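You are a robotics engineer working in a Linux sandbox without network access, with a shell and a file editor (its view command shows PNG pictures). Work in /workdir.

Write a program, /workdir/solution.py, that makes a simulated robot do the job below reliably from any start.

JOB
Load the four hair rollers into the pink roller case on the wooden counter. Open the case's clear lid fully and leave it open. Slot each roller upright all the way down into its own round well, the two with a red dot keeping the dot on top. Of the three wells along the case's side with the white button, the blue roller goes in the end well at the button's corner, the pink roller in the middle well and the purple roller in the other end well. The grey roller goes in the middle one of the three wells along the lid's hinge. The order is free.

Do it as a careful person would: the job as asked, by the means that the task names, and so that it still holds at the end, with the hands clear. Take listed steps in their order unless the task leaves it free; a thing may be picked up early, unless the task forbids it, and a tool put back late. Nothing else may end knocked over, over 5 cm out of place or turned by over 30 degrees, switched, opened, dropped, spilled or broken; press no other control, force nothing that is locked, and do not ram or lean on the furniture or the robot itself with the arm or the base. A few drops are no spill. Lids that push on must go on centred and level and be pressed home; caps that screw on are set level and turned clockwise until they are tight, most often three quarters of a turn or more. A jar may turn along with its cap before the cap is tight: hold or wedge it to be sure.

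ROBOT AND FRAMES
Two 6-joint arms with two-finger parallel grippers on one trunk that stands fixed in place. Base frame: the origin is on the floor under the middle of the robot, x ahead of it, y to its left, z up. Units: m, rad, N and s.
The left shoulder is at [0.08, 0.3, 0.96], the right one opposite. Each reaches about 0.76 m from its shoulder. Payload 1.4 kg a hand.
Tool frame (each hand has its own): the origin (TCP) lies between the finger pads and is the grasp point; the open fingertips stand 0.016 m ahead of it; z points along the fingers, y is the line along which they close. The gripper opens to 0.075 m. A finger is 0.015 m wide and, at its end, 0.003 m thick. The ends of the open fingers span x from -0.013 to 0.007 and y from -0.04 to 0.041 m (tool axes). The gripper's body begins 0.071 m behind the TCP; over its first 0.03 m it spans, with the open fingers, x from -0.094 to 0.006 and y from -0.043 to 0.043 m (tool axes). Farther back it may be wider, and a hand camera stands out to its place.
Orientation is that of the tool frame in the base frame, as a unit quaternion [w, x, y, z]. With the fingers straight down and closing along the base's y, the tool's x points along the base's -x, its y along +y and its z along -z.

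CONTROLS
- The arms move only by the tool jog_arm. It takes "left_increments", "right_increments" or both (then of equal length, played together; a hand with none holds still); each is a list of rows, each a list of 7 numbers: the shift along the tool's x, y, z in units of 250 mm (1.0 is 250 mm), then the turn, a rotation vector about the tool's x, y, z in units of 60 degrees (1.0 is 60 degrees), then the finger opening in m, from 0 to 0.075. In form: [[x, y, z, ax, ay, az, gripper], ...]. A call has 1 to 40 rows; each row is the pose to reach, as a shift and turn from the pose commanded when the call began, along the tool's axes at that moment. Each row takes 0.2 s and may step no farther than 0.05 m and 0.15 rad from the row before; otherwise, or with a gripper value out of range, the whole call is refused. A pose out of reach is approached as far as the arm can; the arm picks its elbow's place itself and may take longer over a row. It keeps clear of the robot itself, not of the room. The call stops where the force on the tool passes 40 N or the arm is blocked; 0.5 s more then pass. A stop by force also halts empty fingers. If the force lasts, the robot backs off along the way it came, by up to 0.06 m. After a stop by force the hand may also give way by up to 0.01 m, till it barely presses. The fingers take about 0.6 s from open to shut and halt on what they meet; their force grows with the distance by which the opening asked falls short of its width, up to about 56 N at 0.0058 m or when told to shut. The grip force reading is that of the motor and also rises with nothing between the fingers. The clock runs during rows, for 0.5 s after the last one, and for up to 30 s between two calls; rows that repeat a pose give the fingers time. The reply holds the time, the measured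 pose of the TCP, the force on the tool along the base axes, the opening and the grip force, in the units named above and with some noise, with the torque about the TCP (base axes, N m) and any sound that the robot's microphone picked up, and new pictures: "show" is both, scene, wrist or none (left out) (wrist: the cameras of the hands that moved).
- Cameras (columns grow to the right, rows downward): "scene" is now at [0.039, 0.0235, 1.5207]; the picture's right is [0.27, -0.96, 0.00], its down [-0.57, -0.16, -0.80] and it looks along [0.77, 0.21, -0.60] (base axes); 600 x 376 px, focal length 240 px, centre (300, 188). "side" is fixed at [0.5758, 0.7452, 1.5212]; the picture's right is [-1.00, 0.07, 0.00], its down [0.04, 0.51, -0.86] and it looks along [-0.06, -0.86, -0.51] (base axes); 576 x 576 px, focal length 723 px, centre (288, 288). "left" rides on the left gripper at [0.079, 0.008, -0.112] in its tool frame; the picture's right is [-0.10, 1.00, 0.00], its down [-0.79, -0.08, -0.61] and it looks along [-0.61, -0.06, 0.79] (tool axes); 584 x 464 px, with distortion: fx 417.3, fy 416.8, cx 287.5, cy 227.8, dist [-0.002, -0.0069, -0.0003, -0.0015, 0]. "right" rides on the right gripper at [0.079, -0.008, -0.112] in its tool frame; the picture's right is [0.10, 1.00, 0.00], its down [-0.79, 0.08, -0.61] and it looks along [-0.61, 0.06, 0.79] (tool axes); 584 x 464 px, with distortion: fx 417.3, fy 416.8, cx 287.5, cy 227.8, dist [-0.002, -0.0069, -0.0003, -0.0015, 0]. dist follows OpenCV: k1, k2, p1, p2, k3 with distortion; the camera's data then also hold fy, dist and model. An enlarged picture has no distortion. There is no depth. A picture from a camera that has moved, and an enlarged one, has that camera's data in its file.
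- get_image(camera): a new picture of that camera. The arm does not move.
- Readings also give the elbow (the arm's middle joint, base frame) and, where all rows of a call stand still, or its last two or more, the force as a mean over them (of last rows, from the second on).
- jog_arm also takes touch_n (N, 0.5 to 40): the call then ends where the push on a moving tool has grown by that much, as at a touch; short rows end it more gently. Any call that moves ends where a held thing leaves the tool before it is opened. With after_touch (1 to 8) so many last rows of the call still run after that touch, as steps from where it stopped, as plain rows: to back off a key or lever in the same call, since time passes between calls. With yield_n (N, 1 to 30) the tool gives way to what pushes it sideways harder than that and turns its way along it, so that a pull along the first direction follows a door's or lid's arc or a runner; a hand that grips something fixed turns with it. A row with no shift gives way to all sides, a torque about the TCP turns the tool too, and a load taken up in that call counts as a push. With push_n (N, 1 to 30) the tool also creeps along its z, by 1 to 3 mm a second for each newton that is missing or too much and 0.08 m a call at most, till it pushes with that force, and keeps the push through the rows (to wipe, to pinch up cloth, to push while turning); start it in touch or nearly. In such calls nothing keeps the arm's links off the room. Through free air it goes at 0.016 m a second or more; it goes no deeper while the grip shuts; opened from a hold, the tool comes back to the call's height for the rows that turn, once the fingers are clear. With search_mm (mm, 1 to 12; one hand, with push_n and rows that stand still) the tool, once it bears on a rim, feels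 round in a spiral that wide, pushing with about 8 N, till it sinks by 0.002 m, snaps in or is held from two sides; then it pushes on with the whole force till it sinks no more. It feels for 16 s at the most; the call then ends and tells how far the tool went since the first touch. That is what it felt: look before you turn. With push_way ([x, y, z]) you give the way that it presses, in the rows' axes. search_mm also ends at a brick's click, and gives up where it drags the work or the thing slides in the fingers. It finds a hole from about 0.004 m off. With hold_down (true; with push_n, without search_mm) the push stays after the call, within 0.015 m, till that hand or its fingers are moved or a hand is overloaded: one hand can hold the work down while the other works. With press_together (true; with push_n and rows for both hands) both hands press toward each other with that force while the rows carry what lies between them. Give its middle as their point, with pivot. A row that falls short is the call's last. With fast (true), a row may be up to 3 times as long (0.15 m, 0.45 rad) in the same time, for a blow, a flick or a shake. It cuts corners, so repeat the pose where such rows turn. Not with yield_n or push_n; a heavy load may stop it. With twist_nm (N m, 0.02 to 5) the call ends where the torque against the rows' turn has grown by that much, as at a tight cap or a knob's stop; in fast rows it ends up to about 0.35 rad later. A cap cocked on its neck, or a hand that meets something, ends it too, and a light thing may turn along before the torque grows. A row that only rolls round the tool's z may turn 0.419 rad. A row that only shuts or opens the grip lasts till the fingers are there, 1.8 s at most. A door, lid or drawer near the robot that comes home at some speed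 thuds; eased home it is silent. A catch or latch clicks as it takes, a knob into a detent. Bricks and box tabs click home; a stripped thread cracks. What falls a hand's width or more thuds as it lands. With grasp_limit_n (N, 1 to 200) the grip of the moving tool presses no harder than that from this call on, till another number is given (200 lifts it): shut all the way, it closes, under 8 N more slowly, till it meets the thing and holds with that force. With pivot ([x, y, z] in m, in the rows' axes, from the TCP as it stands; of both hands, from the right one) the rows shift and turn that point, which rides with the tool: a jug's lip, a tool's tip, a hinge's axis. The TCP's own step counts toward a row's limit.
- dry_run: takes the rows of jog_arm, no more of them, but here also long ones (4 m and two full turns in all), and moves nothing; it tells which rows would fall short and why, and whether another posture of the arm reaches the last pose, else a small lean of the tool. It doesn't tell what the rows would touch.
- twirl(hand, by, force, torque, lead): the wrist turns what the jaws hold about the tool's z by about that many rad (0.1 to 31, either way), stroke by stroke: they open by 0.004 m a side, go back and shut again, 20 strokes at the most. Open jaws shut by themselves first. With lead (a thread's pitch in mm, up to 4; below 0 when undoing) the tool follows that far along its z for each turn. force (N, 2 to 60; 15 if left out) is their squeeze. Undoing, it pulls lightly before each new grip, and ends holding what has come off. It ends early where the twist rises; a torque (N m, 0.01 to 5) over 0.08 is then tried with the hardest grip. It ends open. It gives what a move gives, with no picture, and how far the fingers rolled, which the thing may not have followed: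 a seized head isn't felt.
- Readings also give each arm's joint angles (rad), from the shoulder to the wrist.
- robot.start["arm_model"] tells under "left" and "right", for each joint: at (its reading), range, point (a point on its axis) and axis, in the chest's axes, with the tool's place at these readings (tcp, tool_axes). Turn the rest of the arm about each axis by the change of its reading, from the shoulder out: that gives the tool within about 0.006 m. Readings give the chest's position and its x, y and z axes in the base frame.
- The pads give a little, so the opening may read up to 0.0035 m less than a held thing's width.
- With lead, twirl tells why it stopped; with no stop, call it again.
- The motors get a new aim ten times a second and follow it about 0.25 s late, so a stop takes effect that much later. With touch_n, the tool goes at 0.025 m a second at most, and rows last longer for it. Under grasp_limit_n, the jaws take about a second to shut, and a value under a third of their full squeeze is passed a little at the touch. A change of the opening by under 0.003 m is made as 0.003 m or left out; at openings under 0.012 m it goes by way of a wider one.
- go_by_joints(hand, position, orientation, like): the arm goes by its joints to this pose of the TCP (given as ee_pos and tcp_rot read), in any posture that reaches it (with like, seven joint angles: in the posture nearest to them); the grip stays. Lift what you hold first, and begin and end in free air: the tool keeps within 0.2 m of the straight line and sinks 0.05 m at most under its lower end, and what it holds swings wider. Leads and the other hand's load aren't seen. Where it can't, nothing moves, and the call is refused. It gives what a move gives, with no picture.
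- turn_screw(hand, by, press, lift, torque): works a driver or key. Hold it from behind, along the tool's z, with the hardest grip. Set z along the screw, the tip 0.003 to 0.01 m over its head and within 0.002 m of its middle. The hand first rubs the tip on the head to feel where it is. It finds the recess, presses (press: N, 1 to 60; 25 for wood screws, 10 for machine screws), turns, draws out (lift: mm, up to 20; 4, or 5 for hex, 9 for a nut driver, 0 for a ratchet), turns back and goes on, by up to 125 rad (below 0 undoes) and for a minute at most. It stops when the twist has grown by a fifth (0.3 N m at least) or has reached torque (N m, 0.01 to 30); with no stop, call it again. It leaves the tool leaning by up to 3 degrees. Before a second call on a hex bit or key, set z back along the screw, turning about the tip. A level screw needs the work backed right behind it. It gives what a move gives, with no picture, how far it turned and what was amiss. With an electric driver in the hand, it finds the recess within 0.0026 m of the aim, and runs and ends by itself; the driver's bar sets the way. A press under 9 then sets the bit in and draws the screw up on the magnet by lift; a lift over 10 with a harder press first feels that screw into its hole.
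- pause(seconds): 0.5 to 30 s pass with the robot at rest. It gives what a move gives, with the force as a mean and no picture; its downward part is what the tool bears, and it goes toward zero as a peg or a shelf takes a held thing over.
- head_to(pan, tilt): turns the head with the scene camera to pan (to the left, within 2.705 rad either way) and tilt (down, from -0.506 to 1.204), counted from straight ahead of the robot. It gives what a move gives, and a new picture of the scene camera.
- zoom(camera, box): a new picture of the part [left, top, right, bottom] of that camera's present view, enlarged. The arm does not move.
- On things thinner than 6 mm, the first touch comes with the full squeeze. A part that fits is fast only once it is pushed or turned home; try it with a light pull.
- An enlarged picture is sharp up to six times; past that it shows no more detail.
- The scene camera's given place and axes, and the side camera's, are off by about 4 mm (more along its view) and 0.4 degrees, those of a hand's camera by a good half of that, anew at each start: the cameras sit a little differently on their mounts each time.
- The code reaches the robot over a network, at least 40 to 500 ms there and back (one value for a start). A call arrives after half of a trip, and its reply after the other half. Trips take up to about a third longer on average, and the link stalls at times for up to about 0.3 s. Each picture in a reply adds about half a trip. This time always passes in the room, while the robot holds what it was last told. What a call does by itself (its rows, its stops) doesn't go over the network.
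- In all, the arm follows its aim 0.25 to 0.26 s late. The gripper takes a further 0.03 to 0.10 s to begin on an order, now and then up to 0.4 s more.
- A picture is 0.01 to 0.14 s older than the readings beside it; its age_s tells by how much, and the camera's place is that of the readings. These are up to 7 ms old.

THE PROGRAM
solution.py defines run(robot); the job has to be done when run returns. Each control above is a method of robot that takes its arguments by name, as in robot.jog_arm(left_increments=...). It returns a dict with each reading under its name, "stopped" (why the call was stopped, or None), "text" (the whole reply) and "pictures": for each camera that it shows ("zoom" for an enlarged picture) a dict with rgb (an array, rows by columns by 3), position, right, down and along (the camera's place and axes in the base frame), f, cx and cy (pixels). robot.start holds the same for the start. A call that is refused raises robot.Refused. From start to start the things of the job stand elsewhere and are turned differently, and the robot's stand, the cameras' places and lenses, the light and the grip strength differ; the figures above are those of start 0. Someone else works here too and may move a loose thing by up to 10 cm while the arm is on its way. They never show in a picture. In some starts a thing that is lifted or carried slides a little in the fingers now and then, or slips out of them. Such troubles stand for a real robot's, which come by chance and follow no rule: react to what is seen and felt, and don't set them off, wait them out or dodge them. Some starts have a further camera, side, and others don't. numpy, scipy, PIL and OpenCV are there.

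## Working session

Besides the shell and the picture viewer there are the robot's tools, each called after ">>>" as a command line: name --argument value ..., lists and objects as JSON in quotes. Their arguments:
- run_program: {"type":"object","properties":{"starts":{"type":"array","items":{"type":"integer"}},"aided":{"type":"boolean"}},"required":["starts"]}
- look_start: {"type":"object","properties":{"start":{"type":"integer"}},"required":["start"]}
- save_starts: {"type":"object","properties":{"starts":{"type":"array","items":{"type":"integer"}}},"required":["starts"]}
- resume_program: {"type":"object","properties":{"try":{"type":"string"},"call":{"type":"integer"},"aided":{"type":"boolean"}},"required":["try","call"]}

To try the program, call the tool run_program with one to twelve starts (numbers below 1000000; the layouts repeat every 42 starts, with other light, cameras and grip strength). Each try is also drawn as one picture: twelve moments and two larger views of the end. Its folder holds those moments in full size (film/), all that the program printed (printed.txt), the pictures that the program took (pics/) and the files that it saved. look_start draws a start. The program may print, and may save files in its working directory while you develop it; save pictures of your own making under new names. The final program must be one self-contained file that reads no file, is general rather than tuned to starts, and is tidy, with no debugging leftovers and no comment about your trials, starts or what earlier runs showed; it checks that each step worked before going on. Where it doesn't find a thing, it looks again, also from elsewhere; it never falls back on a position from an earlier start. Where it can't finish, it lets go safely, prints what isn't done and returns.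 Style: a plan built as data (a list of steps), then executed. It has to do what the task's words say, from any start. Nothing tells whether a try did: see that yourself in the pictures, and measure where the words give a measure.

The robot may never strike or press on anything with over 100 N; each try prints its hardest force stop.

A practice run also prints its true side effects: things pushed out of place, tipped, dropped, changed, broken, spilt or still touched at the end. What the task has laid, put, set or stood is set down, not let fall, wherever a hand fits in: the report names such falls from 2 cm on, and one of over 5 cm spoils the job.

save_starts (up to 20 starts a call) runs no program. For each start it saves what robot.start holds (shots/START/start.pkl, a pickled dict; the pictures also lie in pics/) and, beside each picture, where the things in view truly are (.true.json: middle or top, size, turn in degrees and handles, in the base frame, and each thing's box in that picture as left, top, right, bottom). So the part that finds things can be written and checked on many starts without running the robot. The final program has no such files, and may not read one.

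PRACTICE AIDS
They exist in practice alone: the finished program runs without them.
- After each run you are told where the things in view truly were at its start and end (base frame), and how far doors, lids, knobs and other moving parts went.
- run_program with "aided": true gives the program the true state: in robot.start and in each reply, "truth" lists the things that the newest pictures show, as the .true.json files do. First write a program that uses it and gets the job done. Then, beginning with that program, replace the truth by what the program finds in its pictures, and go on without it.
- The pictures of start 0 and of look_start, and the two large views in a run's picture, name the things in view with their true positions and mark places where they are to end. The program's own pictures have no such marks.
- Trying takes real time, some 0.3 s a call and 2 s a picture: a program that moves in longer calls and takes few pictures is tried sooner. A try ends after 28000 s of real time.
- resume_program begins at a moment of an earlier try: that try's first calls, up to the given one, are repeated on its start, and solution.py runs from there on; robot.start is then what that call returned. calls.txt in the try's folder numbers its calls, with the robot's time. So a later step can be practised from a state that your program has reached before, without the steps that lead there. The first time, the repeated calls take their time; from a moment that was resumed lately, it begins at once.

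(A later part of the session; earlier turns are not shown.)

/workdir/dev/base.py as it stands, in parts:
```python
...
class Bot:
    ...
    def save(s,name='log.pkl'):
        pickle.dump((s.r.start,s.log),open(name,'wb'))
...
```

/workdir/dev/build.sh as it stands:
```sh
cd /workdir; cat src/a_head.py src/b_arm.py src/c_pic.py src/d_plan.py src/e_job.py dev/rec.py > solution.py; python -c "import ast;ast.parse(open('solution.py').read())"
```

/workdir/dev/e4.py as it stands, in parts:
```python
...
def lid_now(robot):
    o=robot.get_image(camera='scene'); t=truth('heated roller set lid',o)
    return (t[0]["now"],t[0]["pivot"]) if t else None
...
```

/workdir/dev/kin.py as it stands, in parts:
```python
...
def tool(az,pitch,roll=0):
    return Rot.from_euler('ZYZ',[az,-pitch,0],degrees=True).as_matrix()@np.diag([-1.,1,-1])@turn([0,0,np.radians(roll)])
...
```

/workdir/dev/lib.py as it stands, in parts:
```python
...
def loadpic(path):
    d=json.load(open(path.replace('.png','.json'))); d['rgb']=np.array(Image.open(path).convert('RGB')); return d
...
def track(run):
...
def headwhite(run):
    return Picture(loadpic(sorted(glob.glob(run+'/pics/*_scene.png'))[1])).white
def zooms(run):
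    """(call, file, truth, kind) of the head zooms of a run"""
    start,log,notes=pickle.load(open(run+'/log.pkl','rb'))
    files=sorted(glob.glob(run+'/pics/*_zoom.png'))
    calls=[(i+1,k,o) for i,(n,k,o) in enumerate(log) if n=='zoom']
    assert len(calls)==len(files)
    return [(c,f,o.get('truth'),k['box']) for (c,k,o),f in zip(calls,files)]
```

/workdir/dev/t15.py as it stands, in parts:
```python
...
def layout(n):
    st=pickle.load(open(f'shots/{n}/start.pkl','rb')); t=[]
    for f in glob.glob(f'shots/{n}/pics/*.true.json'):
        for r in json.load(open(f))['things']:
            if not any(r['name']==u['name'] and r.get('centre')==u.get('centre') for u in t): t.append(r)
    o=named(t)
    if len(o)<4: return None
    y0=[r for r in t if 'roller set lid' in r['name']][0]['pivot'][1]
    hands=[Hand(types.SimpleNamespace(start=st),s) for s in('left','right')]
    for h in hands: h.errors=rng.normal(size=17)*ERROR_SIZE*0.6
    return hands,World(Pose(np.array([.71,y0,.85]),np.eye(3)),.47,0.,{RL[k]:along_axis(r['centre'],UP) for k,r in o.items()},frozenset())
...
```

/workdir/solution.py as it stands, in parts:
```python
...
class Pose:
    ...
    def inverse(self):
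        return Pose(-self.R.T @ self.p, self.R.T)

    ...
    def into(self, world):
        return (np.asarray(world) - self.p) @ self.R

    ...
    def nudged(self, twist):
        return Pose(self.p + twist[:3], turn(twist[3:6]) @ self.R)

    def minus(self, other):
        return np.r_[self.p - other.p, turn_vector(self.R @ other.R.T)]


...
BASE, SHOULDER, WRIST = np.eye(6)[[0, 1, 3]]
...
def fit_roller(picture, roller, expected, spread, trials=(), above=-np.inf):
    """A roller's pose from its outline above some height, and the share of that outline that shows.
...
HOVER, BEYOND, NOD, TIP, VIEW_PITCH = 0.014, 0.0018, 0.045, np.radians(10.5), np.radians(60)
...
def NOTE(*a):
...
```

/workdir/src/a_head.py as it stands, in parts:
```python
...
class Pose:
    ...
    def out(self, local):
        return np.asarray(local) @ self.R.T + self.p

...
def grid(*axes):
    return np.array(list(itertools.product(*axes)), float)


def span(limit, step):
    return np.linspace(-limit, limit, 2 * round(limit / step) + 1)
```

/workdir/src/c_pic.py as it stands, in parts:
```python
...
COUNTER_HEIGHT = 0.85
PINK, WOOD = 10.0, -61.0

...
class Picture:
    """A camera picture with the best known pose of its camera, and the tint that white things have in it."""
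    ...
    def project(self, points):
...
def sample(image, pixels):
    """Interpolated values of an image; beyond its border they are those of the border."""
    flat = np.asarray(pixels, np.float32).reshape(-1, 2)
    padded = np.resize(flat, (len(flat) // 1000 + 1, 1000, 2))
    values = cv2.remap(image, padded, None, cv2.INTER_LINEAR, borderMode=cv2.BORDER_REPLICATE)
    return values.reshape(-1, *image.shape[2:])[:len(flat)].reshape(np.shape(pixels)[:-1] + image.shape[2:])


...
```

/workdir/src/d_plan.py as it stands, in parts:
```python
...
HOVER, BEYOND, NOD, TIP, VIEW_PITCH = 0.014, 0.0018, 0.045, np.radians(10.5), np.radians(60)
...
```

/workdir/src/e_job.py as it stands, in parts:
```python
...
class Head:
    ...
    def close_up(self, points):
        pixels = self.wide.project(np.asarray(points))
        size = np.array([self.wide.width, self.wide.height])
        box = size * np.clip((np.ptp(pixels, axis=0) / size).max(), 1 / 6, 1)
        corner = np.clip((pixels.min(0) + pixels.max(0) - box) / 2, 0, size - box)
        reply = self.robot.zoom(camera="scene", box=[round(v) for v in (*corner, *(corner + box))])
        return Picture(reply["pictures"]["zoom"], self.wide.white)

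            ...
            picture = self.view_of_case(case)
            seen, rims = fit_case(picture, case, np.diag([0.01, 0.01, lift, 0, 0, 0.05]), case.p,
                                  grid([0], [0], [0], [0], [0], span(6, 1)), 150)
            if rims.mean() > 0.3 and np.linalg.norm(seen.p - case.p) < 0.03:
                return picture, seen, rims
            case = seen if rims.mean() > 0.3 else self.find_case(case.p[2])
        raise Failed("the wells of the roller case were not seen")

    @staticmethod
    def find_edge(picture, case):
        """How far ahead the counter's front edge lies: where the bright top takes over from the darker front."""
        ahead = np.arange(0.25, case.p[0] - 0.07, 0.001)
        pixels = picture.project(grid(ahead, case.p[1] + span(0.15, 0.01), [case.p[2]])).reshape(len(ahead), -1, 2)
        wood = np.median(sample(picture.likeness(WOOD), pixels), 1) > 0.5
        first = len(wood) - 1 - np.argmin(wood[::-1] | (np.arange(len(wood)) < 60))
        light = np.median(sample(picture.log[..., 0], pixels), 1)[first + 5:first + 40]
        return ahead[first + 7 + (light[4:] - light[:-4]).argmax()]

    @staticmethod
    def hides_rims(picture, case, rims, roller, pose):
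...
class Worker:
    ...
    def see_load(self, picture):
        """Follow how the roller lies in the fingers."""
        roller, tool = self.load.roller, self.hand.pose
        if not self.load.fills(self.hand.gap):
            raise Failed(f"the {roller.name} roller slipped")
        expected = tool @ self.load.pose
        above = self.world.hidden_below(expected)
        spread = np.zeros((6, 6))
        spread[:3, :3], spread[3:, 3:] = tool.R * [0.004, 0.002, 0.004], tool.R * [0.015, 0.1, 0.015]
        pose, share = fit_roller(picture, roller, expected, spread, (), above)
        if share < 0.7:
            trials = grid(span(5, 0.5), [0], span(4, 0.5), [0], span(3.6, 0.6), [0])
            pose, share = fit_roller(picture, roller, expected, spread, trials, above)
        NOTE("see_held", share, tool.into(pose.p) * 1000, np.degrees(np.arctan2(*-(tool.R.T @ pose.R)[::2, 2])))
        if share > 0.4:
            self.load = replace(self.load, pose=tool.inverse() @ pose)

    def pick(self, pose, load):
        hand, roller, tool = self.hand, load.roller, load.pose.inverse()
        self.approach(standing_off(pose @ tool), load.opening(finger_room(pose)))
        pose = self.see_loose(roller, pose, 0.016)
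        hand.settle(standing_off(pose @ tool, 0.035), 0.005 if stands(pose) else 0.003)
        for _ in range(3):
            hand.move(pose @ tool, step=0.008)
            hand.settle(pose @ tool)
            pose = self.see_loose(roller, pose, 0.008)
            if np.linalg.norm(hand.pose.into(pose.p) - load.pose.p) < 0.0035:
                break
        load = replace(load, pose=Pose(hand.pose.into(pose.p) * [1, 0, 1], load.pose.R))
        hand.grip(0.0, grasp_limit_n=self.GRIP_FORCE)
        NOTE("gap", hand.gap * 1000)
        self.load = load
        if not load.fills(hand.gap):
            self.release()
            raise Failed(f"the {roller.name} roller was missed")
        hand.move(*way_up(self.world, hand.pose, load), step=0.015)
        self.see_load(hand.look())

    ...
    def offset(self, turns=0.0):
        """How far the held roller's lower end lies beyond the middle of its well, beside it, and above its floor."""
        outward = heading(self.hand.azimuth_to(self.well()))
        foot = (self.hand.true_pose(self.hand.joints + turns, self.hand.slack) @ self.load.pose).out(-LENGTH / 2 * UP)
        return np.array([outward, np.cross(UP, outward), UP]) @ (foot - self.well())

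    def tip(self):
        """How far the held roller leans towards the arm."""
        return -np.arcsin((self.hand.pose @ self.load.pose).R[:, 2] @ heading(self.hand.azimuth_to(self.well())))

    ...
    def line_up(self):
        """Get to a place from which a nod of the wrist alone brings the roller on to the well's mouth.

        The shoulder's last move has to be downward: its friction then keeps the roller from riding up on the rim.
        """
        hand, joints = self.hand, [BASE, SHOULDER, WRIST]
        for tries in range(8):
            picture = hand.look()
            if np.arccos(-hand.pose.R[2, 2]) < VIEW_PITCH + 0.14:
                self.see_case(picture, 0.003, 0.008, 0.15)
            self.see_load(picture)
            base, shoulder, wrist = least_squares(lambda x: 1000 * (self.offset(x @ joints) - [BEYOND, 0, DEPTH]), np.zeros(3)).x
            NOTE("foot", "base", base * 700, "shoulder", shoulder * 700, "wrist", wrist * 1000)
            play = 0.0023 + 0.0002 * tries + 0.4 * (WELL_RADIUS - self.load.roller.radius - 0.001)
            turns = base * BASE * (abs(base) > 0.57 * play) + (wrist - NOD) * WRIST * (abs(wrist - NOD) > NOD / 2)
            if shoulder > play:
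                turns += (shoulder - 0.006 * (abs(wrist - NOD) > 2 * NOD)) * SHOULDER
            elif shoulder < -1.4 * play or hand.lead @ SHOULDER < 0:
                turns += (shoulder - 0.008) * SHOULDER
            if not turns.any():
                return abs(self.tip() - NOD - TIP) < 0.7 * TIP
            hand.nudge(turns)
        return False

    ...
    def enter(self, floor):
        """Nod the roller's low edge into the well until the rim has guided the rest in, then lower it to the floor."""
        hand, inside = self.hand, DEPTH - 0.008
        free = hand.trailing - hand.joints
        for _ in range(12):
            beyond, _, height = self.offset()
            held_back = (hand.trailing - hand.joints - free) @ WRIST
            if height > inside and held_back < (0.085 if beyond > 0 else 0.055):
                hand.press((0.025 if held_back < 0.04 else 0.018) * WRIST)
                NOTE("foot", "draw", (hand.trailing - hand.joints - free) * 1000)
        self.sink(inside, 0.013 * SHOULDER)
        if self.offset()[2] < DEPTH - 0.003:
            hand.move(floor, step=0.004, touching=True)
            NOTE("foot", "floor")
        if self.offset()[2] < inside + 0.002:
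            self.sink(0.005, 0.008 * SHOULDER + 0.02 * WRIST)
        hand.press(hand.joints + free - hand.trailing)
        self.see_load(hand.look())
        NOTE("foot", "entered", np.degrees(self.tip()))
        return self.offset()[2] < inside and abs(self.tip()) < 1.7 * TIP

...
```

```bash
cd /workdir && ls runs/023_start1/pics | head -20; cat dev/lib.py; cat dev/t25.py
```

```text
000_left.json
000_left.png
000_right.json
000_right.png
000_scene.json
000_scene.png
000_side.json
000_side.png
004_scene.json
004_scene.png
005_zoom.json
005_zoom.png
006_zoom.json
006_zoom.png
007_zoom.json
007_zoom.png
008_zoom.json
008_zoom.png
009_zoom.json
009_zoom.png
import sys,pickle,json,glob,os
exec(open('/workdir/src/a_head.py').read()); exec(open('/workdir/src/b_arm.py').read()); exec(open('/workdir/src/c_pic.py').read()); exec(open('/workdir/src/d_plan.py').read())
NOTES=[]
def NOTE(*a): NOTES.append(a)
from scipy.ndimage import map_coordinates
np.set_printoptions(precision=4,suppress=True,linewidth=200)
from PIL import Image
def loadpic(path):
    d=json.load(open(path.replace('.png','.json'))); d['rgb']=np.array(Image.open(path).convert('RGB')); return d
def reading(o,side):
    w,x,y,z=o[side+'_tcp_rot']; return Pose(np.array(o[side+'_ee_pos']),Rotation.from_quat([x,y,z,w]).as_matrix())
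def track(run):
    start,log,notes=pickle.load(open(run+'/log.pkl','rb'))[:3]; out={}
    for side in('left','right'):
        K=Kinematics(start,side); cmd=reading(start,side); rec=[]
        for i,(n,k,o) in enumerate(log):
            if n=='jog_arm' and side+'_increments' in k:
                path=[K.solve(cmd)[0]]
                for r in k[side+'_increments']:
                    c=cmd@Pose(np.array(r[:3])*.25,turn(np.array(r[3:6])*np.radians(60))); path.append(K.solve(c)[0])
                cmd=c; m=reading(o,side)
                rec.append(dict(i=i+1,path=np.array(path),q=K.solve(m)[0],cmd=cmd,meas=m,stopped=o['stopped'],oor='out of reach' in o['text'],spare=K.solve(cmd)[1],F=np.array(o[side+'_wrist_force'])))
        out[side]=(K,rec)
    return start,out

def named(t):
    o={}
    for r in t:
        if r['name']=='hair curler': o['pink' if r['size'][0]<0.032 else 'blue']=r
    hv=sorted([r for r in t if r['name']=='heated roller'],key=lambda r:r['centre'][1])
    if len(hv)==2: o['grey'],o['purple']=hv
    return o
RL={r.name:r for r in ROLLERS}
def looks(run):
    """call -> (picture with calibrated pose, tcp pose, truth list)"""
    start,log,notes=pickle.load(open(run+'/log.pkl','rb'))
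    files=[f for f in sorted(glob.glob(run+'/pics/*.png')) if ('_left' in f or '_right' in f) and '/000_' not in f]
    L=[n for n in notes if n[0]=='look']; assert len(L)==len(files),(len(L),len(files))
    out={}
    for f,(_,call,side,cp,cR,tp,tR) in zip(files,L):
        def make(f=f,cp=cp,cR=cR):
            p=Picture(loadpic(f)); p.pose=Pose(cp,cR); return p
        out[call]=(make,Pose(tp,tR),log[call-1][2].get('truth'),f)
    return out
def show(p,items,name=None,sc=2):
    im=cv2.resize(p.rgb[...,::-1],None,fx=sc,fy=sc,interpolation=cv2.INTER_CUBIC)
    for P,col in items:
        for u,v in p.project(P): cv2.circle(im,(int(round((u+.5)*sc-.5)),int(round((v+.5)*sc-.5))),1,col,-1)
    if name: cv2.imwrite(name,im)
    return im

def headwhite(run):
    return Picture(loadpic(sorted(glob.glob(run+'/pics/*_scene.png'))[1])).white
def zooms(run):
    """(call, file, truth, kind) of the head zooms of a run"""
    start,log,notes=pickle.load(open(run+'/log.pkl','rb'))
    files=sorted(glob.glob(run+'/pics/*_zoom.png'))
    calls=[(i+1,k,o) for i,(n,k,o) in enumerate(log) if n=='zoom']
    assert len(calls)==len(files)
    return [(c,f,o.get('truth'),k['box']) for (c,k,o),f in zip(calls,files)]
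exec(open('dev/lib.py').read())
import re,time
def bare(case,ro):
    spots = grid(.48 + np.arange(0, 0.42, 0.002), case.p[1] + span(0.5, 0.002), [case.p[2]])
    return spots[Solid(case, np.array(CASE_BOXES[0][1])).distance(spots) > ro.radius - 0.003]
for arg in sys.argv[1:]:
    run,*cs=arg.split(':'); run='runs/'+run
    txt=open(run+'/out.txt').read(); Z={c:(f,t) for c,f,t,b in zooms(run)}
    for m in re.finditer(r'\[(\d+)\] survey \[(.*?)\] (\S+) \S+ lid (\S+)',txt):
        c=int(m[1])
        if m[1] not in cs: continue
        W=headwhite(run); p=Picture(loadpic(Z[c-1][0]),W); o=Picture(loadpic(Z[c][0]),W); case=Pose(np.array(m[2].split(),float),turn([0,0,float(m[3])]))
        print(run,c,[(r['centre'],r['tilt']) for r in Z[c][1] if r['name'] in('heated roller','hair curler')])
        for ro in ROLLERS:
            s='   '+ro.name.ljust(7)
            for f in(lambda:find_standing(o,ro,bare(case,ro)),lambda:find_lying(o,ro,bare(case,ro)),lambda:find_askew(p,ro,case)):
                t0=time.time(); sc,q=f(); s+=' | %.2f %s %.0fs'%(sc,'' if q is None else '%.3f %.3f %.3f ax %.1f %.1f %.1f'%(*q.p,*q.R[:,2]),time.time()-t0)
            print(s,flush=True)
```

```bash
cd /workdir && python -c "
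from PIL import Image
a=Image.open('runs/023_start1/pics/006_zoom.png'); b=Image.open('runs/023_start1/pics/007_zoom.png'); print(a.size,b.size)
W=Image.new('RGB',(a.width+b.width,max(a.height,b.height))); W.paste(a,(0,0)); W.paste(b,(a.width,0)); W.save('/tmp/m.png')"; grep -h "survey" runs/0*/out.txt | awk '{print $NF}' | sort | uniq -c
```

```text
(600, 376) (600, 376)
      9 0.472
     10 0.477
     44 0.478
     47 0.479
     30 0.483
     36 0.484
     45 0.485
      9 0.521
     10 0.533
      8 0.546
```

View /tmp/m.png

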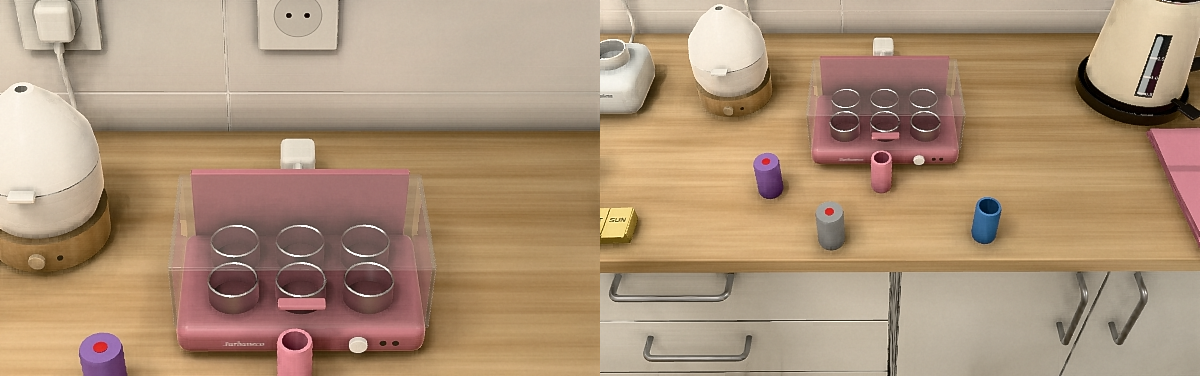

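```bash
cd /workdir && cat > dev/t30.py <<'EOF'
exec(open('dev/lib.py').read())
import re
def find_edge(picture, case, verbose=False):
    ahead = np.arange(0.3, case.p[0] - 0.09, 0.001)
    pixels = picture.project(grid(ahead, case.p[1] + span(0.2, 0.01), [case.p[2]])).reshape(len(ahead), -1, 2)
    log = sample(picture.log, pixels)
    red, warmth = np.median(log[..., 0], 1), np.median(log[..., 0] - log[..., 2], 1)
    rises = np.convolve(warmth, np.r_[np.ones(12), -np.ones(12)], "valid")
    first = 12 + rises.argmax()
    light = red[first + 5:first + 40]
    e= ahead[first + 7 + (light[4:] - light[:-4]).argmax()]
    far=np.abs(np.arange(len(rises))-rises.argmax())>20
    return ahead[first],e,rises.max()/12,rises[far].max()/12
for run in sorted(glob.glob('runs/0*')):
    try:
        txt=open(run+'/out.txt').read(); m=re.search(r'\[(\d+)\] survey \[(.*?)\] (\S+) \S+ lid (\S+) edge (\S+)',txt)
        if not m: continue
        Z={c:(f,t) for c,f,t,b in zooms(run)}; c=int(m[1]); case=Pose(np.array(m[2].split(),float),np.eye(3))
        o=Picture(loadpic(Z[c][0]),headwhite(run))
        print(run,m[5],np.round(find_edge(o,case),3),'rel',round(case.p[0]-find_edge(o,case)[1],3))
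    except Exception as e: print(run,repr(e))
for n in range(32):
    s=pickle.load(open(f'shots/{n}/start.pkl','rb')); p=Picture(s['pictures']['scene'])
    y0=[-0.06,-0.01,0.04]
    t=json.load(open(glob.glob(f'shots/{n}/pics/*scene.true.json')[0]))['things']
    lid=[r for r in t if r['name']=='heated roller set lid']
    if lid: print(n,np.round(find_edge(p,Pose(np.array([0.71,lid[0]['centre'][1],0.85]),np.eye(3))),3))
EOF
python dev/t30.py
```

```text
runs/003_start0 FileNotFoundError(2, 'No such file or directory')
runs/004_start0 FileNotFoundError(2, 'No such file or directory')
runs/004_start3 FileNotFoundError(2, 'No such file or directory')
runs/009_start0 FileNotFoundError(2, 'No such file or directory')
runs/010_start0 FileNotFoundError(2, 'No such file or directory')
runs/011_start0 FileNotFoundError(2, 'No such file or directory')
runs/012_start0 FileNotFoundError(2, 'No such file or directory')
runs/016_start3 0.485 [0.469 0.484 0.442 0.049] rel 0.231
runs/017_start3 0.485 [0.469 0.484 0.442 0.049] rel 0.231
runs/018_start4 0.477 [0.461 0.477 0.396 0.037] rel 0.23
runs/019_start4 0.478 [0.462 0.478 0.398 0.036] rel 0.23
runs/019_start5 0.483 [0.467 0.483 0.437 0.045] rel 0.23
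runs/020_start5 0.483 [0.467 0.483 0.426 0.047] rel 0.23
runs/021_start6 0.479 [0.463 0.479 0.409 0.038] rel 0.23
runs/021_start7 0.478 [0.462 0.478 0.446 0.044] rel 0.23
runs/022_start20 0.478 [0.462 0.478 0.39  0.035] rel 0.229
runs/022_start6 0.479 [0.463 0.479 0.402 0.036] rel 0.23
runs/022_start9 0.483 [0.467 0.483 0.405 0.04 ] rel 0.23
runs/023_start0 0.484 [0.468 0.484 0.406 0.03 ] rel 0.23
runs/023_start1 0.546 [0.463 0.479 0.385 0.038] rel 0.229
runs/023_start10 0.521 [0.46  0.476 0.381 0.036] rel 0.23
runs/023_start11 0.472 [0.457 0.473 0.357 0.031] rel 0.23
runs/023_start2 0.479 [0.463 0.479 0.377 0.037] rel 0.23
runs/023_start8 0.533 [0.462 0.477 0.381 0.036] rel 0.23
0 [0.469 0.484 0.441 0.044]
1 [0.459 0.475 0.37  0.045]
2 [0.462 0.478 0.34  0.039]
3 [0.473 0.488 0.38  0.06 ]
4 [0.462 0.478 0.342 0.042]
5 [0.462 0.478 0.396 0.05 ]
6 [0.463 0.478 0.362 0.038]
7 [0.458 0.473 0.392 0.045]
8 [0.463 0.479 0.373 0.043]
9 [0.468 0.484 0.39  0.038]
10 [0.463 0.477 0.351 0.038]
11 [0.464 0.48  0.326 0.035]
12 [0.461 0.476 0.433 0.051]
13 [0.468 0.484 0.417 0.045]
14 [0.465 0.48  0.437 0.053]
15 [0.469 0.485 0.495 0.05 ]
16 [0.463 0.478 0.37  0.04 ]
17 [0.465 0.481 0.304 0.033]
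18 [0.456 0.472 0.451 0.056]
19 [0.476 0.491 0.469 0.055]
20 [0.457 0.473 0.344 0.034]
21 [0.467 0.483 0.379 0.055]
22 [0.465 0.482 0.346 0.043]
23 [0.467 0.483 0.376 0.052]
24 [0.476 0.493 0.378 0.037]
25 [0.463 0.479 0.443 0.063]
26 [0.455 0.469 0.443 0.046]
27 [0.474 0.49  0.377 0.048]
28 [0.466 0.482 0.484 0.048]
29 [0.463 0.479 0.426 0.05 ]
30 [0.465 0.48  0.386 0.04 ]
31 [0.469 0.484 0.453 0.056]
```

```bash
cd /workdir && python - <<'EOF'
p='src/e_job.py'; s=open(p).read()
old=s[s.index("    def find_edge"):s.index("    @staticmethod\n    def hides_rims")]
new='''    def find_edge(picture, case):
        """How far ahead the counter's front edge lies: the wood begins with its darker front, then comes the bright top."""
        ahead = np.arange(0.3, case.p[0] - 0.09, 0.001)
        log = sample(picture.log, picture.project(grid(ahead, case.p[1] + span(0.2, 0.01), [case.p[2]]))).reshape(len(ahead), -1, 3)
        warmth = np.median(log[..., 0] - log[..., 2], 1)
        wood = 12 + np.convolve(warmth, np.repeat([1, -1], 12), "valid").argmax()
        light = np.median(log[..., 0], 1)[wood + 5:wood + 40]
        return ahead[wood + 7 + (light[4:] - light[:-4]).argmax()]

'''
s=s.replace(old,new)
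s=s.replace("return self.offset()[2] < inside and abs(self.tip()) < 1.7 * TIP","return self.offset()[2] < inside + 0.0015 and abs(self.tip()) < 1.7 * TIP")
open(p,'w').write(s)
p='src/c_pic.py'; s=open(p).read(); s=s.replace("PINK, WOOD = 10.0, -61.0","PINK = 10.0"); open(p,'w').write(s)
p='src/d_plan.py'; s=open(p).read(); s=s.replace("np.arange(0, 0.42, 0.002)","np.arange(0, 0.37, 0.002)"); open(p,'w').write(s)
EOF
grep -n WOOD src/*; awk -F'[][]' '$2>=69 && $2<=160' runs/023_start8/out.txt | grep -v "draw\|sink\|stays" | cut -c1-170; echo; awk -F'[][]' '$2>=168 && $2<=212' runs/023_start0/out.txt | grep "foot\|azim\|see_case" | cut -c1-170
```

```text
[69] close grey 0.596 [0.535 0.024 0.869] upright 0.829 fallen 0.447 
[69] found grey 0.829 ([0.521 0.023 0.882] [-0.003 -0.002 1.000]) 
[69] STEP (seat:l:grey69) 
[71] unmoved 0.990 0.990 [0.426 0.345 0.067] 
[73] see_loose grey 0.964 [2.0 -2.0 -2.1] [0.139 0.554 0.077] 
[76] see_loose grey 0.875 [-0.535 0.846 0.345] [-0.683 -0.164 0.046] 
[77] gap 33.9 
[79] see_held 0.625 [17.0 -0.8 6.7] 73.9 
[79] azimuth inf -57.0 
[79] FAILED the grey roller can't reach its well as it lies in the fingers 
[83] see_held 0.786 [15.2 -0.5 9.0] 68.9 
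[90] lid scores 0.700 0.583 
[90] survey [0.707 -0.015 0.851] -0.006 0.990 lid 105.0 edge 0.533 
[91] close grey 0.862 [0.585 0.025 0.881] upright 0.840 fallen 0.606 
[91] found grey 0.840 ([0.583 0.025 0.882] [0.000 -0.004 1.000]) 
[91] PLAN (seat:l:grey69 seat:r:pink58 seat:l:purple52 seat:r:blue49) 
[91] STEP (seat:l:grey69) 
[93] unmoved 0.847 0.847 [0.536 0.237 -0.018] 
[95] see_loose grey 1.0 [3.1 -0.8 -1.8] [-0.364 -0.341 0.049] 
[98] see_loose grey 0.938 [-1.4 -0.1 0.5] [0.010 -0.038 -0.018] 
[99] gap 34.8 
[101] see_held 0.616 [17.3 -0.3 8.5] 71.6 
[101] azimuth 3.5 -17.0 
[103] see_case 0.545 [0.628 -1.078 0.399] [-0.114 -0.078 -0.485] 
[103] see_held 0.804 [16.6 -0.5 9.6] 70.6 
[103] foot [-152.3 -13.0 46.8]  err [-0.176 -0.585 -0.367] tilt 8
[105] see_case 0.528 [1.6 -0.9 0.9] [-0.171 -0.303 0.247] 
[105] see_held 0.804 [16.5 -0.5 9.3] 69.2 
[105] foot [-81.4 0.1 45.9] base -1.7 shoulder 142.1 wrist -545.8  err [-0.752 -0.198 1.058] tilt 8
[107] see_held 0.722 [16.1 -0.5 10.1] 71.9 
[107] foot [4.1 2.3 26.2] base 2.2 shoulder -0.448 wrist 18.9  err [0.6 0.7 1.6] tilt 13
[109] see_held 0.634 [16.3 -0.4 10.0] 71.2 
[109] foot [7.7 -2.3 30.8] base -2.0 shoulder -3.5 wrist 50.8  err [0.616 -0.712 1.018] tilt 15
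[111] see_held 0.652 [17.2 -0.4 9.2] 70.5 
[111] foot [8.7 0.9 34.8] base 1.0 shoulder -1.2 wrist 57.5  err [0.4 1.1 1.9] tilt 15
[113] see_held 0.821 [16.4 -0.4 10.0] 70.1 
[113] foot [10.4 1.1 44.3] base 1.3 shoulder 4.8 wrist 69.9  err [0.6 0.9 2.2] tilt 16
[115] see_held 0.857 [16.4 -0.4 9.8] 69.9 
[115] foot [6.3 2.1 33.4] base 2.2 shoulder 2.5 wrist 35.6  err [0.441 0.100 0.552] tilt 14
[117] see_held 0.777 [16.3 -0.4 9.9] 71.5 
[117] foot [5.1 -0.1 32.5] base 0.042 shoulder 4.4 wrist 24.1  err [0.615 -0.695 0.860] tilt 14
[119] see_held 0.545 [14.3 -0.4 12.1] 73.2 
[119] foot [5.6 -0.7 32.2] base -0.448 shoulder 2.8 wrist 29.7  err [2.6 0.3 3.7] tilt 14
[128] foot [1.9 -0.3 16.3] floor 
[130] see_held 0.747 [17.0 -0.4 9.2] 72.4 
[130] foot [-0.6 -0.6 14.8] entered 6.7  err [0.184 -0.076 0.621] tilt 10
[131] azimuth 4.2 -17.0 
[133] see_case 0.521 [1.8 0.3 1.7] [-0.108 -0.250 -0.028] 
[133] see_held 0.804 [16.4 -0.4 9.3] 68.9 
[133] foot [-80.8 1.2 49.4] base -0.645 shoulder 147.6 wrist -550.0  err [-0.399 -0.591 0.536] tilt 7
[135] see_held 0.786 [16.3 -0.5 10.0] 69.6 
[135] foot [6.3 -0.6 40.7] base -0.275 shoulder 10.2 wrist 32.4  err [1.3 -0.9 0.7] tilt 15
[137] see_held 0.625 [14.9 -0.5 11.4] 73.1 
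[137] foot [6.5 -0.5 32.0] base -0.240 shoulder 0.560 wrist 38.4  err [2.5 -0.7 1.5] tilt 14
[147] foot [2.1 -0.5 16.4] floor 
[149] see_held 0.763 [18.0 -0.5 8.1] 73.5 
[149] foot [-1.7 -1.3 14.8] entered 9.5  err [-0.6 -1.7 -0.6] tilt 12
[150] azimuth 5.6 -9.0 
[152] see_case 0.628 [0.564 -0.452 1.232] [-0.077 -0.174 -0.218] 
[152] see_held 0.750 [16.9 -0.5 8.9] 71.8 
[152] foot [-87.7 6.4 41.8] base 1.2 shoulder 148.1 wrist -603.9  err [-0.161 -0.125 0.528] tilt 10
[154] see_held 0.821 [16.5 -0.4 9.6] 71.0 
[154] foot [9.5 -0.6 42.9] base 0.006 shoulder 5.1 wrist 64.2  err [1.6 1.5 0.8] tilt 16
[156] see_held 0.839 [16.4 -0.4 9.7] 71.1 
[156] foot [9.6 -1.2 41.3] base -0.496 shoulder 3.1 wrist 66.4  err [0.826 0.592 1.166] tilt 16
[158] see_held 0.714 [16.2 -0.4 9.6] 74.8 
[158] foot [7.7 -1.6 35.8] base -1.0 shoulder 1.6 wrist 50.6  err [1.025 0.634 1.192] tilt 16

[178] azimuth 1.1 -5.6 
[180] see_case 0.389 [0.349 -1.224 -0.263] [-0.106 -0.042 -0.219] 
[180] foot [-76.4 -24.3 45.0]  err [0.356 -0.701 0.358] tilt 13
[182] see_case 0.326 [1.5 -2.6 1.1] [-0.136 -0.299 -0.187] 
[182] foot [10.9 -2.5 41.4] base -1.7 shoulder 12.9 wrist 39.7  err [0.185 -0.650 0.538] tilt 14
[184] see_case 0.378 [2.2 -1.4 1.0] [-0.151 -0.170 0.158] 
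[184] foot [9.3 -0.9 24.2] base -0.369 shoulder -5.2 wrist 36.8  err [-0.820 -0.061 0.380] tilt 13
[186] see_case 0.382 [2.3 -0.9 2.9] [-0.112 -0.221 0.108] 
[186] foot [10.0 0.0 28.7] base 0.692 shoulder -0.697 wrist 38.6  err [0.153 -0.119 0.872] tilt 13
[188] see_case 0.319 [2.6 -1.1 2.7] [-0.250 -0.389 -0.217] 
[188] foot [10.1 0.7 38.4] base 1.5 shoulder 10.3 wrist 36.2  err [-0.152 -0.717 0.535] tilt 14
[190] see_case 0.330 [1.6 -2.8 0.8] [-0.194 -0.294 -0.154] 
[190] foot [11.7 0.7 35.3] base 1.6 shoulder 5.0 wrist 45.4  err [-0.005 -0.244 0.419] tilt 14
[192] see_case 0.368 [1.8 -2.2 1.0] [-0.133 -0.191 -0.014] 
[192] foot [7.6 -0.9 22.7] base -0.527 shoulder -5.1 wrist 28.8  err [-0.910 -0.734 -0.004] tilt 12
[194] see_case 0.344 [2.2 -2.1 2.8] [-0.230 -0.333 -0.102] 
[194] foot [10.9 -1.6 34.6] base -0.823 shoulder 5.0 wrist 41.5  err [-0.379 -0.205 0.741] tilt 14
[196] see_case 0.351 [2.3 -1.3 1.1] [-0.158 -0.274 0.049] 
[196] foot [11.3 -2.8 34.0] base -2.1 shoulder 4.0 wrist 43.8  err [0.280 -0.182 0.175] tilt 14
[197] azimuth 1.1 -5.6 
[199] see_case 0.340 [2.7 -1.5 3.0] [-0.169 -0.489 -0.151] 
[199] foot [8.9 -2.0 39.0] base -1.4 shoulder 12.1 wrist 30.6  err [-0.066 -0.545 1.134] tilt 13
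[201] see_case 0.326 [2.0 -1.1 0.8] [-0.136 -0.260 -0.302] 
[201] foot [10.5 0.7 37.4] base 1.5 shoulder 8.8 wrist 38.2  err [0.039 -0.584 0.521] tilt 14
[203] see_case 0.372 [2.1 -1.6 0.8] [0.040 -0.195 0.004] 
[203] foot [10.4 1.2 25.1] base 1.9 shoulder -5.0 wrist 41.3  err [-0.707 -0.421 0.352] tilt 12
[205] see_case 0.382 [2.4 -1.9 2.9] [-0.048 -0.312 -0.035] 
[205] foot [11.1 -0.3 30.4] base 0.483 shoulder 0.284 wrist 43.3  err [-0.577 0.018 0.648] tilt 13
[207] see_case 0.319 [1.8 -1.6 2.5] [-0.140 -0.403 -0.318] 
[207] foot [11.2 -1.5 39.0] base -0.665 shoulder 10.0 wrist 41.4  err [0.135 -0.839 0.143] tilt 13
[209] see_case 0.351 [1.8 -1.4 1.0] [-0.080 -0.244 -0.201] 
[209] foot [12.1 -1.7 34.4] base -0.870 shoulder 3.7 wrist 47.2  err [-0.158 -0.397 0.550] tilt 13
[211] see_case 0.396 [1.8 -1.7 1.4] [-0.016 -0.198 -0.167] 
[211] foot [11.6 -1.6 27.8] base -0.943 shoulder -3.2 wrist 46.7  err [0.402 0.014 1.057] tilt 13
[212] foot [7.8 -1.2 23.0] draw [-0.1 -2.1 -0.3 7.7 -2.0 -0.8] 
```

```bash
cd /workdir && cat > dev/t31.py <<'EOF'
exec(open('dev/lib.py').read())
run,side,a,b=sys.argv[1],sys.argv[2],int(sys.argv[3]),int(sys.argv[4])
start,out=track(run); K,rec=out[side]; log=pickle.load(open(run+'/log.pkl','rb'))[1]
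prev=None
for r in rec:
    if a<=r['i']<=b and prev:
        d=(r['path'][-1]-r['path'][0])*1000; m=(r['q']-prev['q'])*1000; lag=(r['path'][-1]-r['q'])*1000
        print(r['i'],'t %.1f'%log[r['i']-1][2]['time_s'],'rows',len(r['path'])-1,'sh cmd %.1f moved %.1f lag %.1f'%(d[1],m[1],lag[1]),' base %.1f %.1f %.1f'%(d[0],m[0],lag[0]),' wr %.1f %.1f %.1f'%(d[3],m[3],lag[3]),' el %.1f %.1f %.1f'%(d[2],m[2],lag[2]), np.round((r['path'][1:,1]-r['path'][0,1])*1000))
    prev=r
EOF
python dev/t31.py runs/023_start0 left 180 212; python dev/t31.py runs/022_start20 left 117 143
```

```text
181 t 331.7 rows 14 sh cmd 369.8 moved 375.2 lag 6.7  base -64.7 -61.7 0.1  wr 181.1 184.3 -20.4  el -561.5 -590.4 10.8 [ 17.  57.  96. 134. 171. 208. 244. 279. 314. 348. 374. 375. 370. 370.]
183 t 333.6 rows 5 sh cmd 23.2 moved 18.7 lag 11.2  base -8.4 -3.9 -4.4  wr -0.0 -16.1 -4.3  el 0.0 18.2 -7.4 [11. 17. 21. 23. 23.]
185 t 335.5 rows 5 sh cmd -42.4 moved -7.4 lag -23.8  base -0.0 -2.0 -2.4  wr 0.0 9.6 -13.9  el -0.0 -7.4 0.0 [-30. -36. -40. -42. -42.]
187 t 337.2 rows 4 sh cmd -9.0 moved -11.3 lag -21.5  base -0.0 -1.8 -0.7  wr 0.0 2.3 -16.2  el -0.0 -5.3 5.3 [-3. -7. -9. -9.]
189 t 339.1 rows 5 sh cmd 41.6 moved 7.1 lag 13.1  base 12.2 7.5 4.1  wr -0.0 -14.6 -1.6  el 0.0 6.9 -1.5 [24. 36. 40. 42. 42.]
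191 t 340.8 rows 4 sh cmd 7.1 moved 11.2 lag 9.0  base 2.3 1.8 4.5  wr -0.0 7.1 -8.7  el 0.0 7.8 -9.3 [1. 5. 7. 7.]
193 t 342.6 rows 5 sh cmd -42.3 moved -10.3 lag -23.0  base -0.0 0.2 4.3  wr 0.0 3.1 -11.8  el -0.0 -16.2 6.9 [-30. -36. -40. -42. -42.]
195 t 344.3 rows 4 sh cmd 34.2 moved 0.0 lag 11.2  base 0.0 1.1 3.3  wr -0.0 -5.2 -6.6  el 0.0 6.9 -0.0 [11. 32. 34. 34.]
197 t 345.8 rows 3 sh cmd 5.8 moved 3.2 lag 13.8  base -13.0 -7.1 -2.6  wr -0.0 -5.1 -1.4  el 0.0 7.6 -7.6 [4. 6. 6.]
198 t 347.5 rows 5 sh cmd -37.6 moved -10.5 lag -13.3  base 8.3 4.7 1.0  wr 31.9 30.5 -0.0  el -36.9 -22.9 -21.6 [-29. -34. -36. -38. -38.]
200 t 349.4 rows 5 sh cmd 44.3 moved 6.1 lag 24.9  base -12.0 -7.7 -3.2  wr -0.0 -6.9 6.9  el 0.0 2.6 -24.2 [32. 38. 42. 44. 44.]
202 t 351.3 rows 5 sh cmd 12.6 moved 28.5 lag 9.0  base 12.2 5.1 3.9  wr -0.0 12.6 -5.7  el 0.0 -20.2 -4.0 [ 1.  7. 11. 13. 13.]
204 t 353.2 rows 5 sh cmd -42.2 moved -5.8 lag -27.5  base 2.7 2.2 4.3  wr 0.0 7.2 -12.9  el -0.0 -10.8 6.9 [-29. -36. -40. -42. -42.]
206 t 354.9 rows 4 sh cmd -7.6 moved -16.0 lag -19.1  base -0.0 1.2 3.1  wr 0.0 1.7 -14.6  el -0.0 4.5 2.4 [-2. -6. -8. -8.]
208 t 356.8 rows 5 sh cmd 41.3 moved 8.9 lag 13.3  base 0.0 0.0 3.1  wr -0.0 -14.0 -0.7  el 0.0 6.8 -4.4 [20. 35. 39. 41. 41.]
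210 t 358.3 rows 3 sh cmd 5.3 moved 8.7 lag 10.0  base 0.0 0.6 2.5  wr -0.0 -0.6 -0.0  el 0.0 1.2 -5.6 [3. 5. 5.]
212 t 360.1 rows 4 sh cmd 0.0 moved 2.1 lag 7.8  base -0.0 0.1 2.5  wr 25.0 17.3 7.7  el -0.0 0.3 -6.0 [-0. -0.  0.  0.]
118 t 248.2 rows 13 sh cmd 381.4 moved 353.3 lag 10.4  base 15.7 7.6 4.1  wr 198.5 191.0 -8.7  el -555.2 -558.0 14.2 [ 49.  88. 127. 165. 202. 238. 274. 310. 344. 370. 381. 381. 381.]
120 t 251.1 rows 8 sh cmd 43.9 moved 40.7 lag 13.6  base -0.0 0.1 4.0  wr -99.4 -84.7 -23.4  el 0.0 6.0 8.2 [ 8. 16. 24. 32. 38. 42. 44. 44.]
122 t 253.4 rows 4 sh cmd 10.1 moved 13.7 lag 10.0  base 2.4 1.3 5.1  wr -28.6 -33.1 -18.9  el 0.0 1.8 6.4 [ 5.  8. 10. 10.]
124 t 255.8 rows 5 sh cmd -39.6 moved -4.6 lag -25.0  base 1.8 2.2 4.6  wr 0.0 -8.7 -10.2  el -0.0 -4.0 10.5 [ -5. -34. -38. -40. -40.]
126 t 257.9 rows 4 sh cmd -8.6 moved -9.7 lag -23.9  base 0.0 0.7 3.9  wr 0.0 -0.9 -9.3  el -0.0 1.9 8.6 [-3. -7. -9. -9.]
128 t 260.1 rows 4 sh cmd 33.7 moved 1.8 lag 8.1  base -11.8 -5.5 -2.4  wr -0.0 -8.4 -0.9  el 0.0 4.5 4.1 [ 6. 32. 34. 34.]
130 t 262.3 rows 4 sh cmd 4.4 moved 0.9 lag 11.7  base -2.0 0.0 -4.4  wr 41.4 33.8 6.7  el -0.0 2.6 1.4 [2. 4. 4. 4.]
132 t 264.2 rows 3 sh cmd 5.9 moved 5.9 lag 11.7  base -0.0 -2.0 -2.4  wr -0.0 16.3 -9.6  el 0.0 -5.9 7.3 [4. 6. 6.]
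134 t 266.4 rows 4 sh cmd -0.0 moved 1.3 lag 10.4  base -0.0 -0.3 -2.1  wr -43.3 -33.4 -19.6  el 0.0 2.7 4.6 [-0. -0. -0. -0.]
135 t 268.6 rows 7 sh cmd -79.6 moved -50.8 lag -18.4  base -0.4 -1.5 -1.0  wr 140.4 115.6 5.3  el -17.3 -8.0 -4.7 [-36. -50. -62. -71. -77. -80. -80.]
137 t 271.6 rows 8 sh cmd 68.9 moved 37.6 lag 12.8  base -0.0 -0.2 -0.8  wr -114.3 -95.0 -14.1  el 0.0 -9.7 5.1 [33. 41. 49. 57. 63. 67. 69. 69.]
139 t 273.9 rows 5 sh cmd 16.3 moved 12.3 lag 16.8  base -0.0 -0.1 -0.7  wr -0.0 -13.5 -0.6  el 0.0 5.9 -0.8 [ 4. 10. 14. 16. 16.]
141 t 275.9 rows 3 sh cmd 5.6 moved 10.0 lag 12.4  base -0.0 0.2 -0.9  wr -0.0 5.3 -5.9  el 0.0 -2.4 1.6 [4. 6. 6.]
143 t 278.0 rows 4 sh cmd 0.0 moved 1.2 lag 11.2  base 0.0 -0.0 -0.9  wr 25.0 17.7 1.4  el -0.0 3.0 -1.4 [-0. -0.  0.  0.]
```

```bash
cd /workdir && python - <<'EOF'
p='src/e_job.py'; s=open(p).read()
old=s[s.index("        pose, share = fit_roller(picture, roller, expected, spread, (), above)\n        if share < 0.7:"):s.index("    def pick(self, pose, load):")]
new='''        pose, share = fit_roller(picture, roller, expected, spread, (), above)
        trust = np.clip((share - 0.4) / 0.45, 0, 1)
        if share < 0.7:
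            trials = grid(span(5, 0.5), [0], span(4, 0.5), [0], span(3.6, 0.6), [0])
            slid, better = fit_roller(picture, roller, expected, spread, trials, above)
            if better > max(share + 0.12, 0.4):
                pose, trust = slid, 1.0
        NOTE("see_held", share, trust, tool.into(pose.p) * 1000, np.degrees(np.arctan2(*-(tool.R.T @ pose.R)[::2, 2])))
        self.load = replace(self.load, pose=tool.inverse() @ expected.nudged(trust * pose.minus(expected)))

'''
s=s.replace(old,new)
old=s[s.index("            if shoulder > play:"):s.index("            if not turns.any():")]
new='''            rising = hand.lead @ SHOULDER < 0
            if shoulder > play:
                turns += (shoulder + 0.004 * rising - 0.006 * (abs(wrist - NOD) > 2 * NOD)) * SHOULDER
            elif shoulder < -2 * play or rising:
                turns += (shoulder - (0.008 if rising else 0.014)) * SHOULDER
'''
s=s.replace(old,new)
open(p,'w').write(s)
EOF
sh dev/build.sh; cp solution.py dev/sol_024.py
```

```text
(no output)
```

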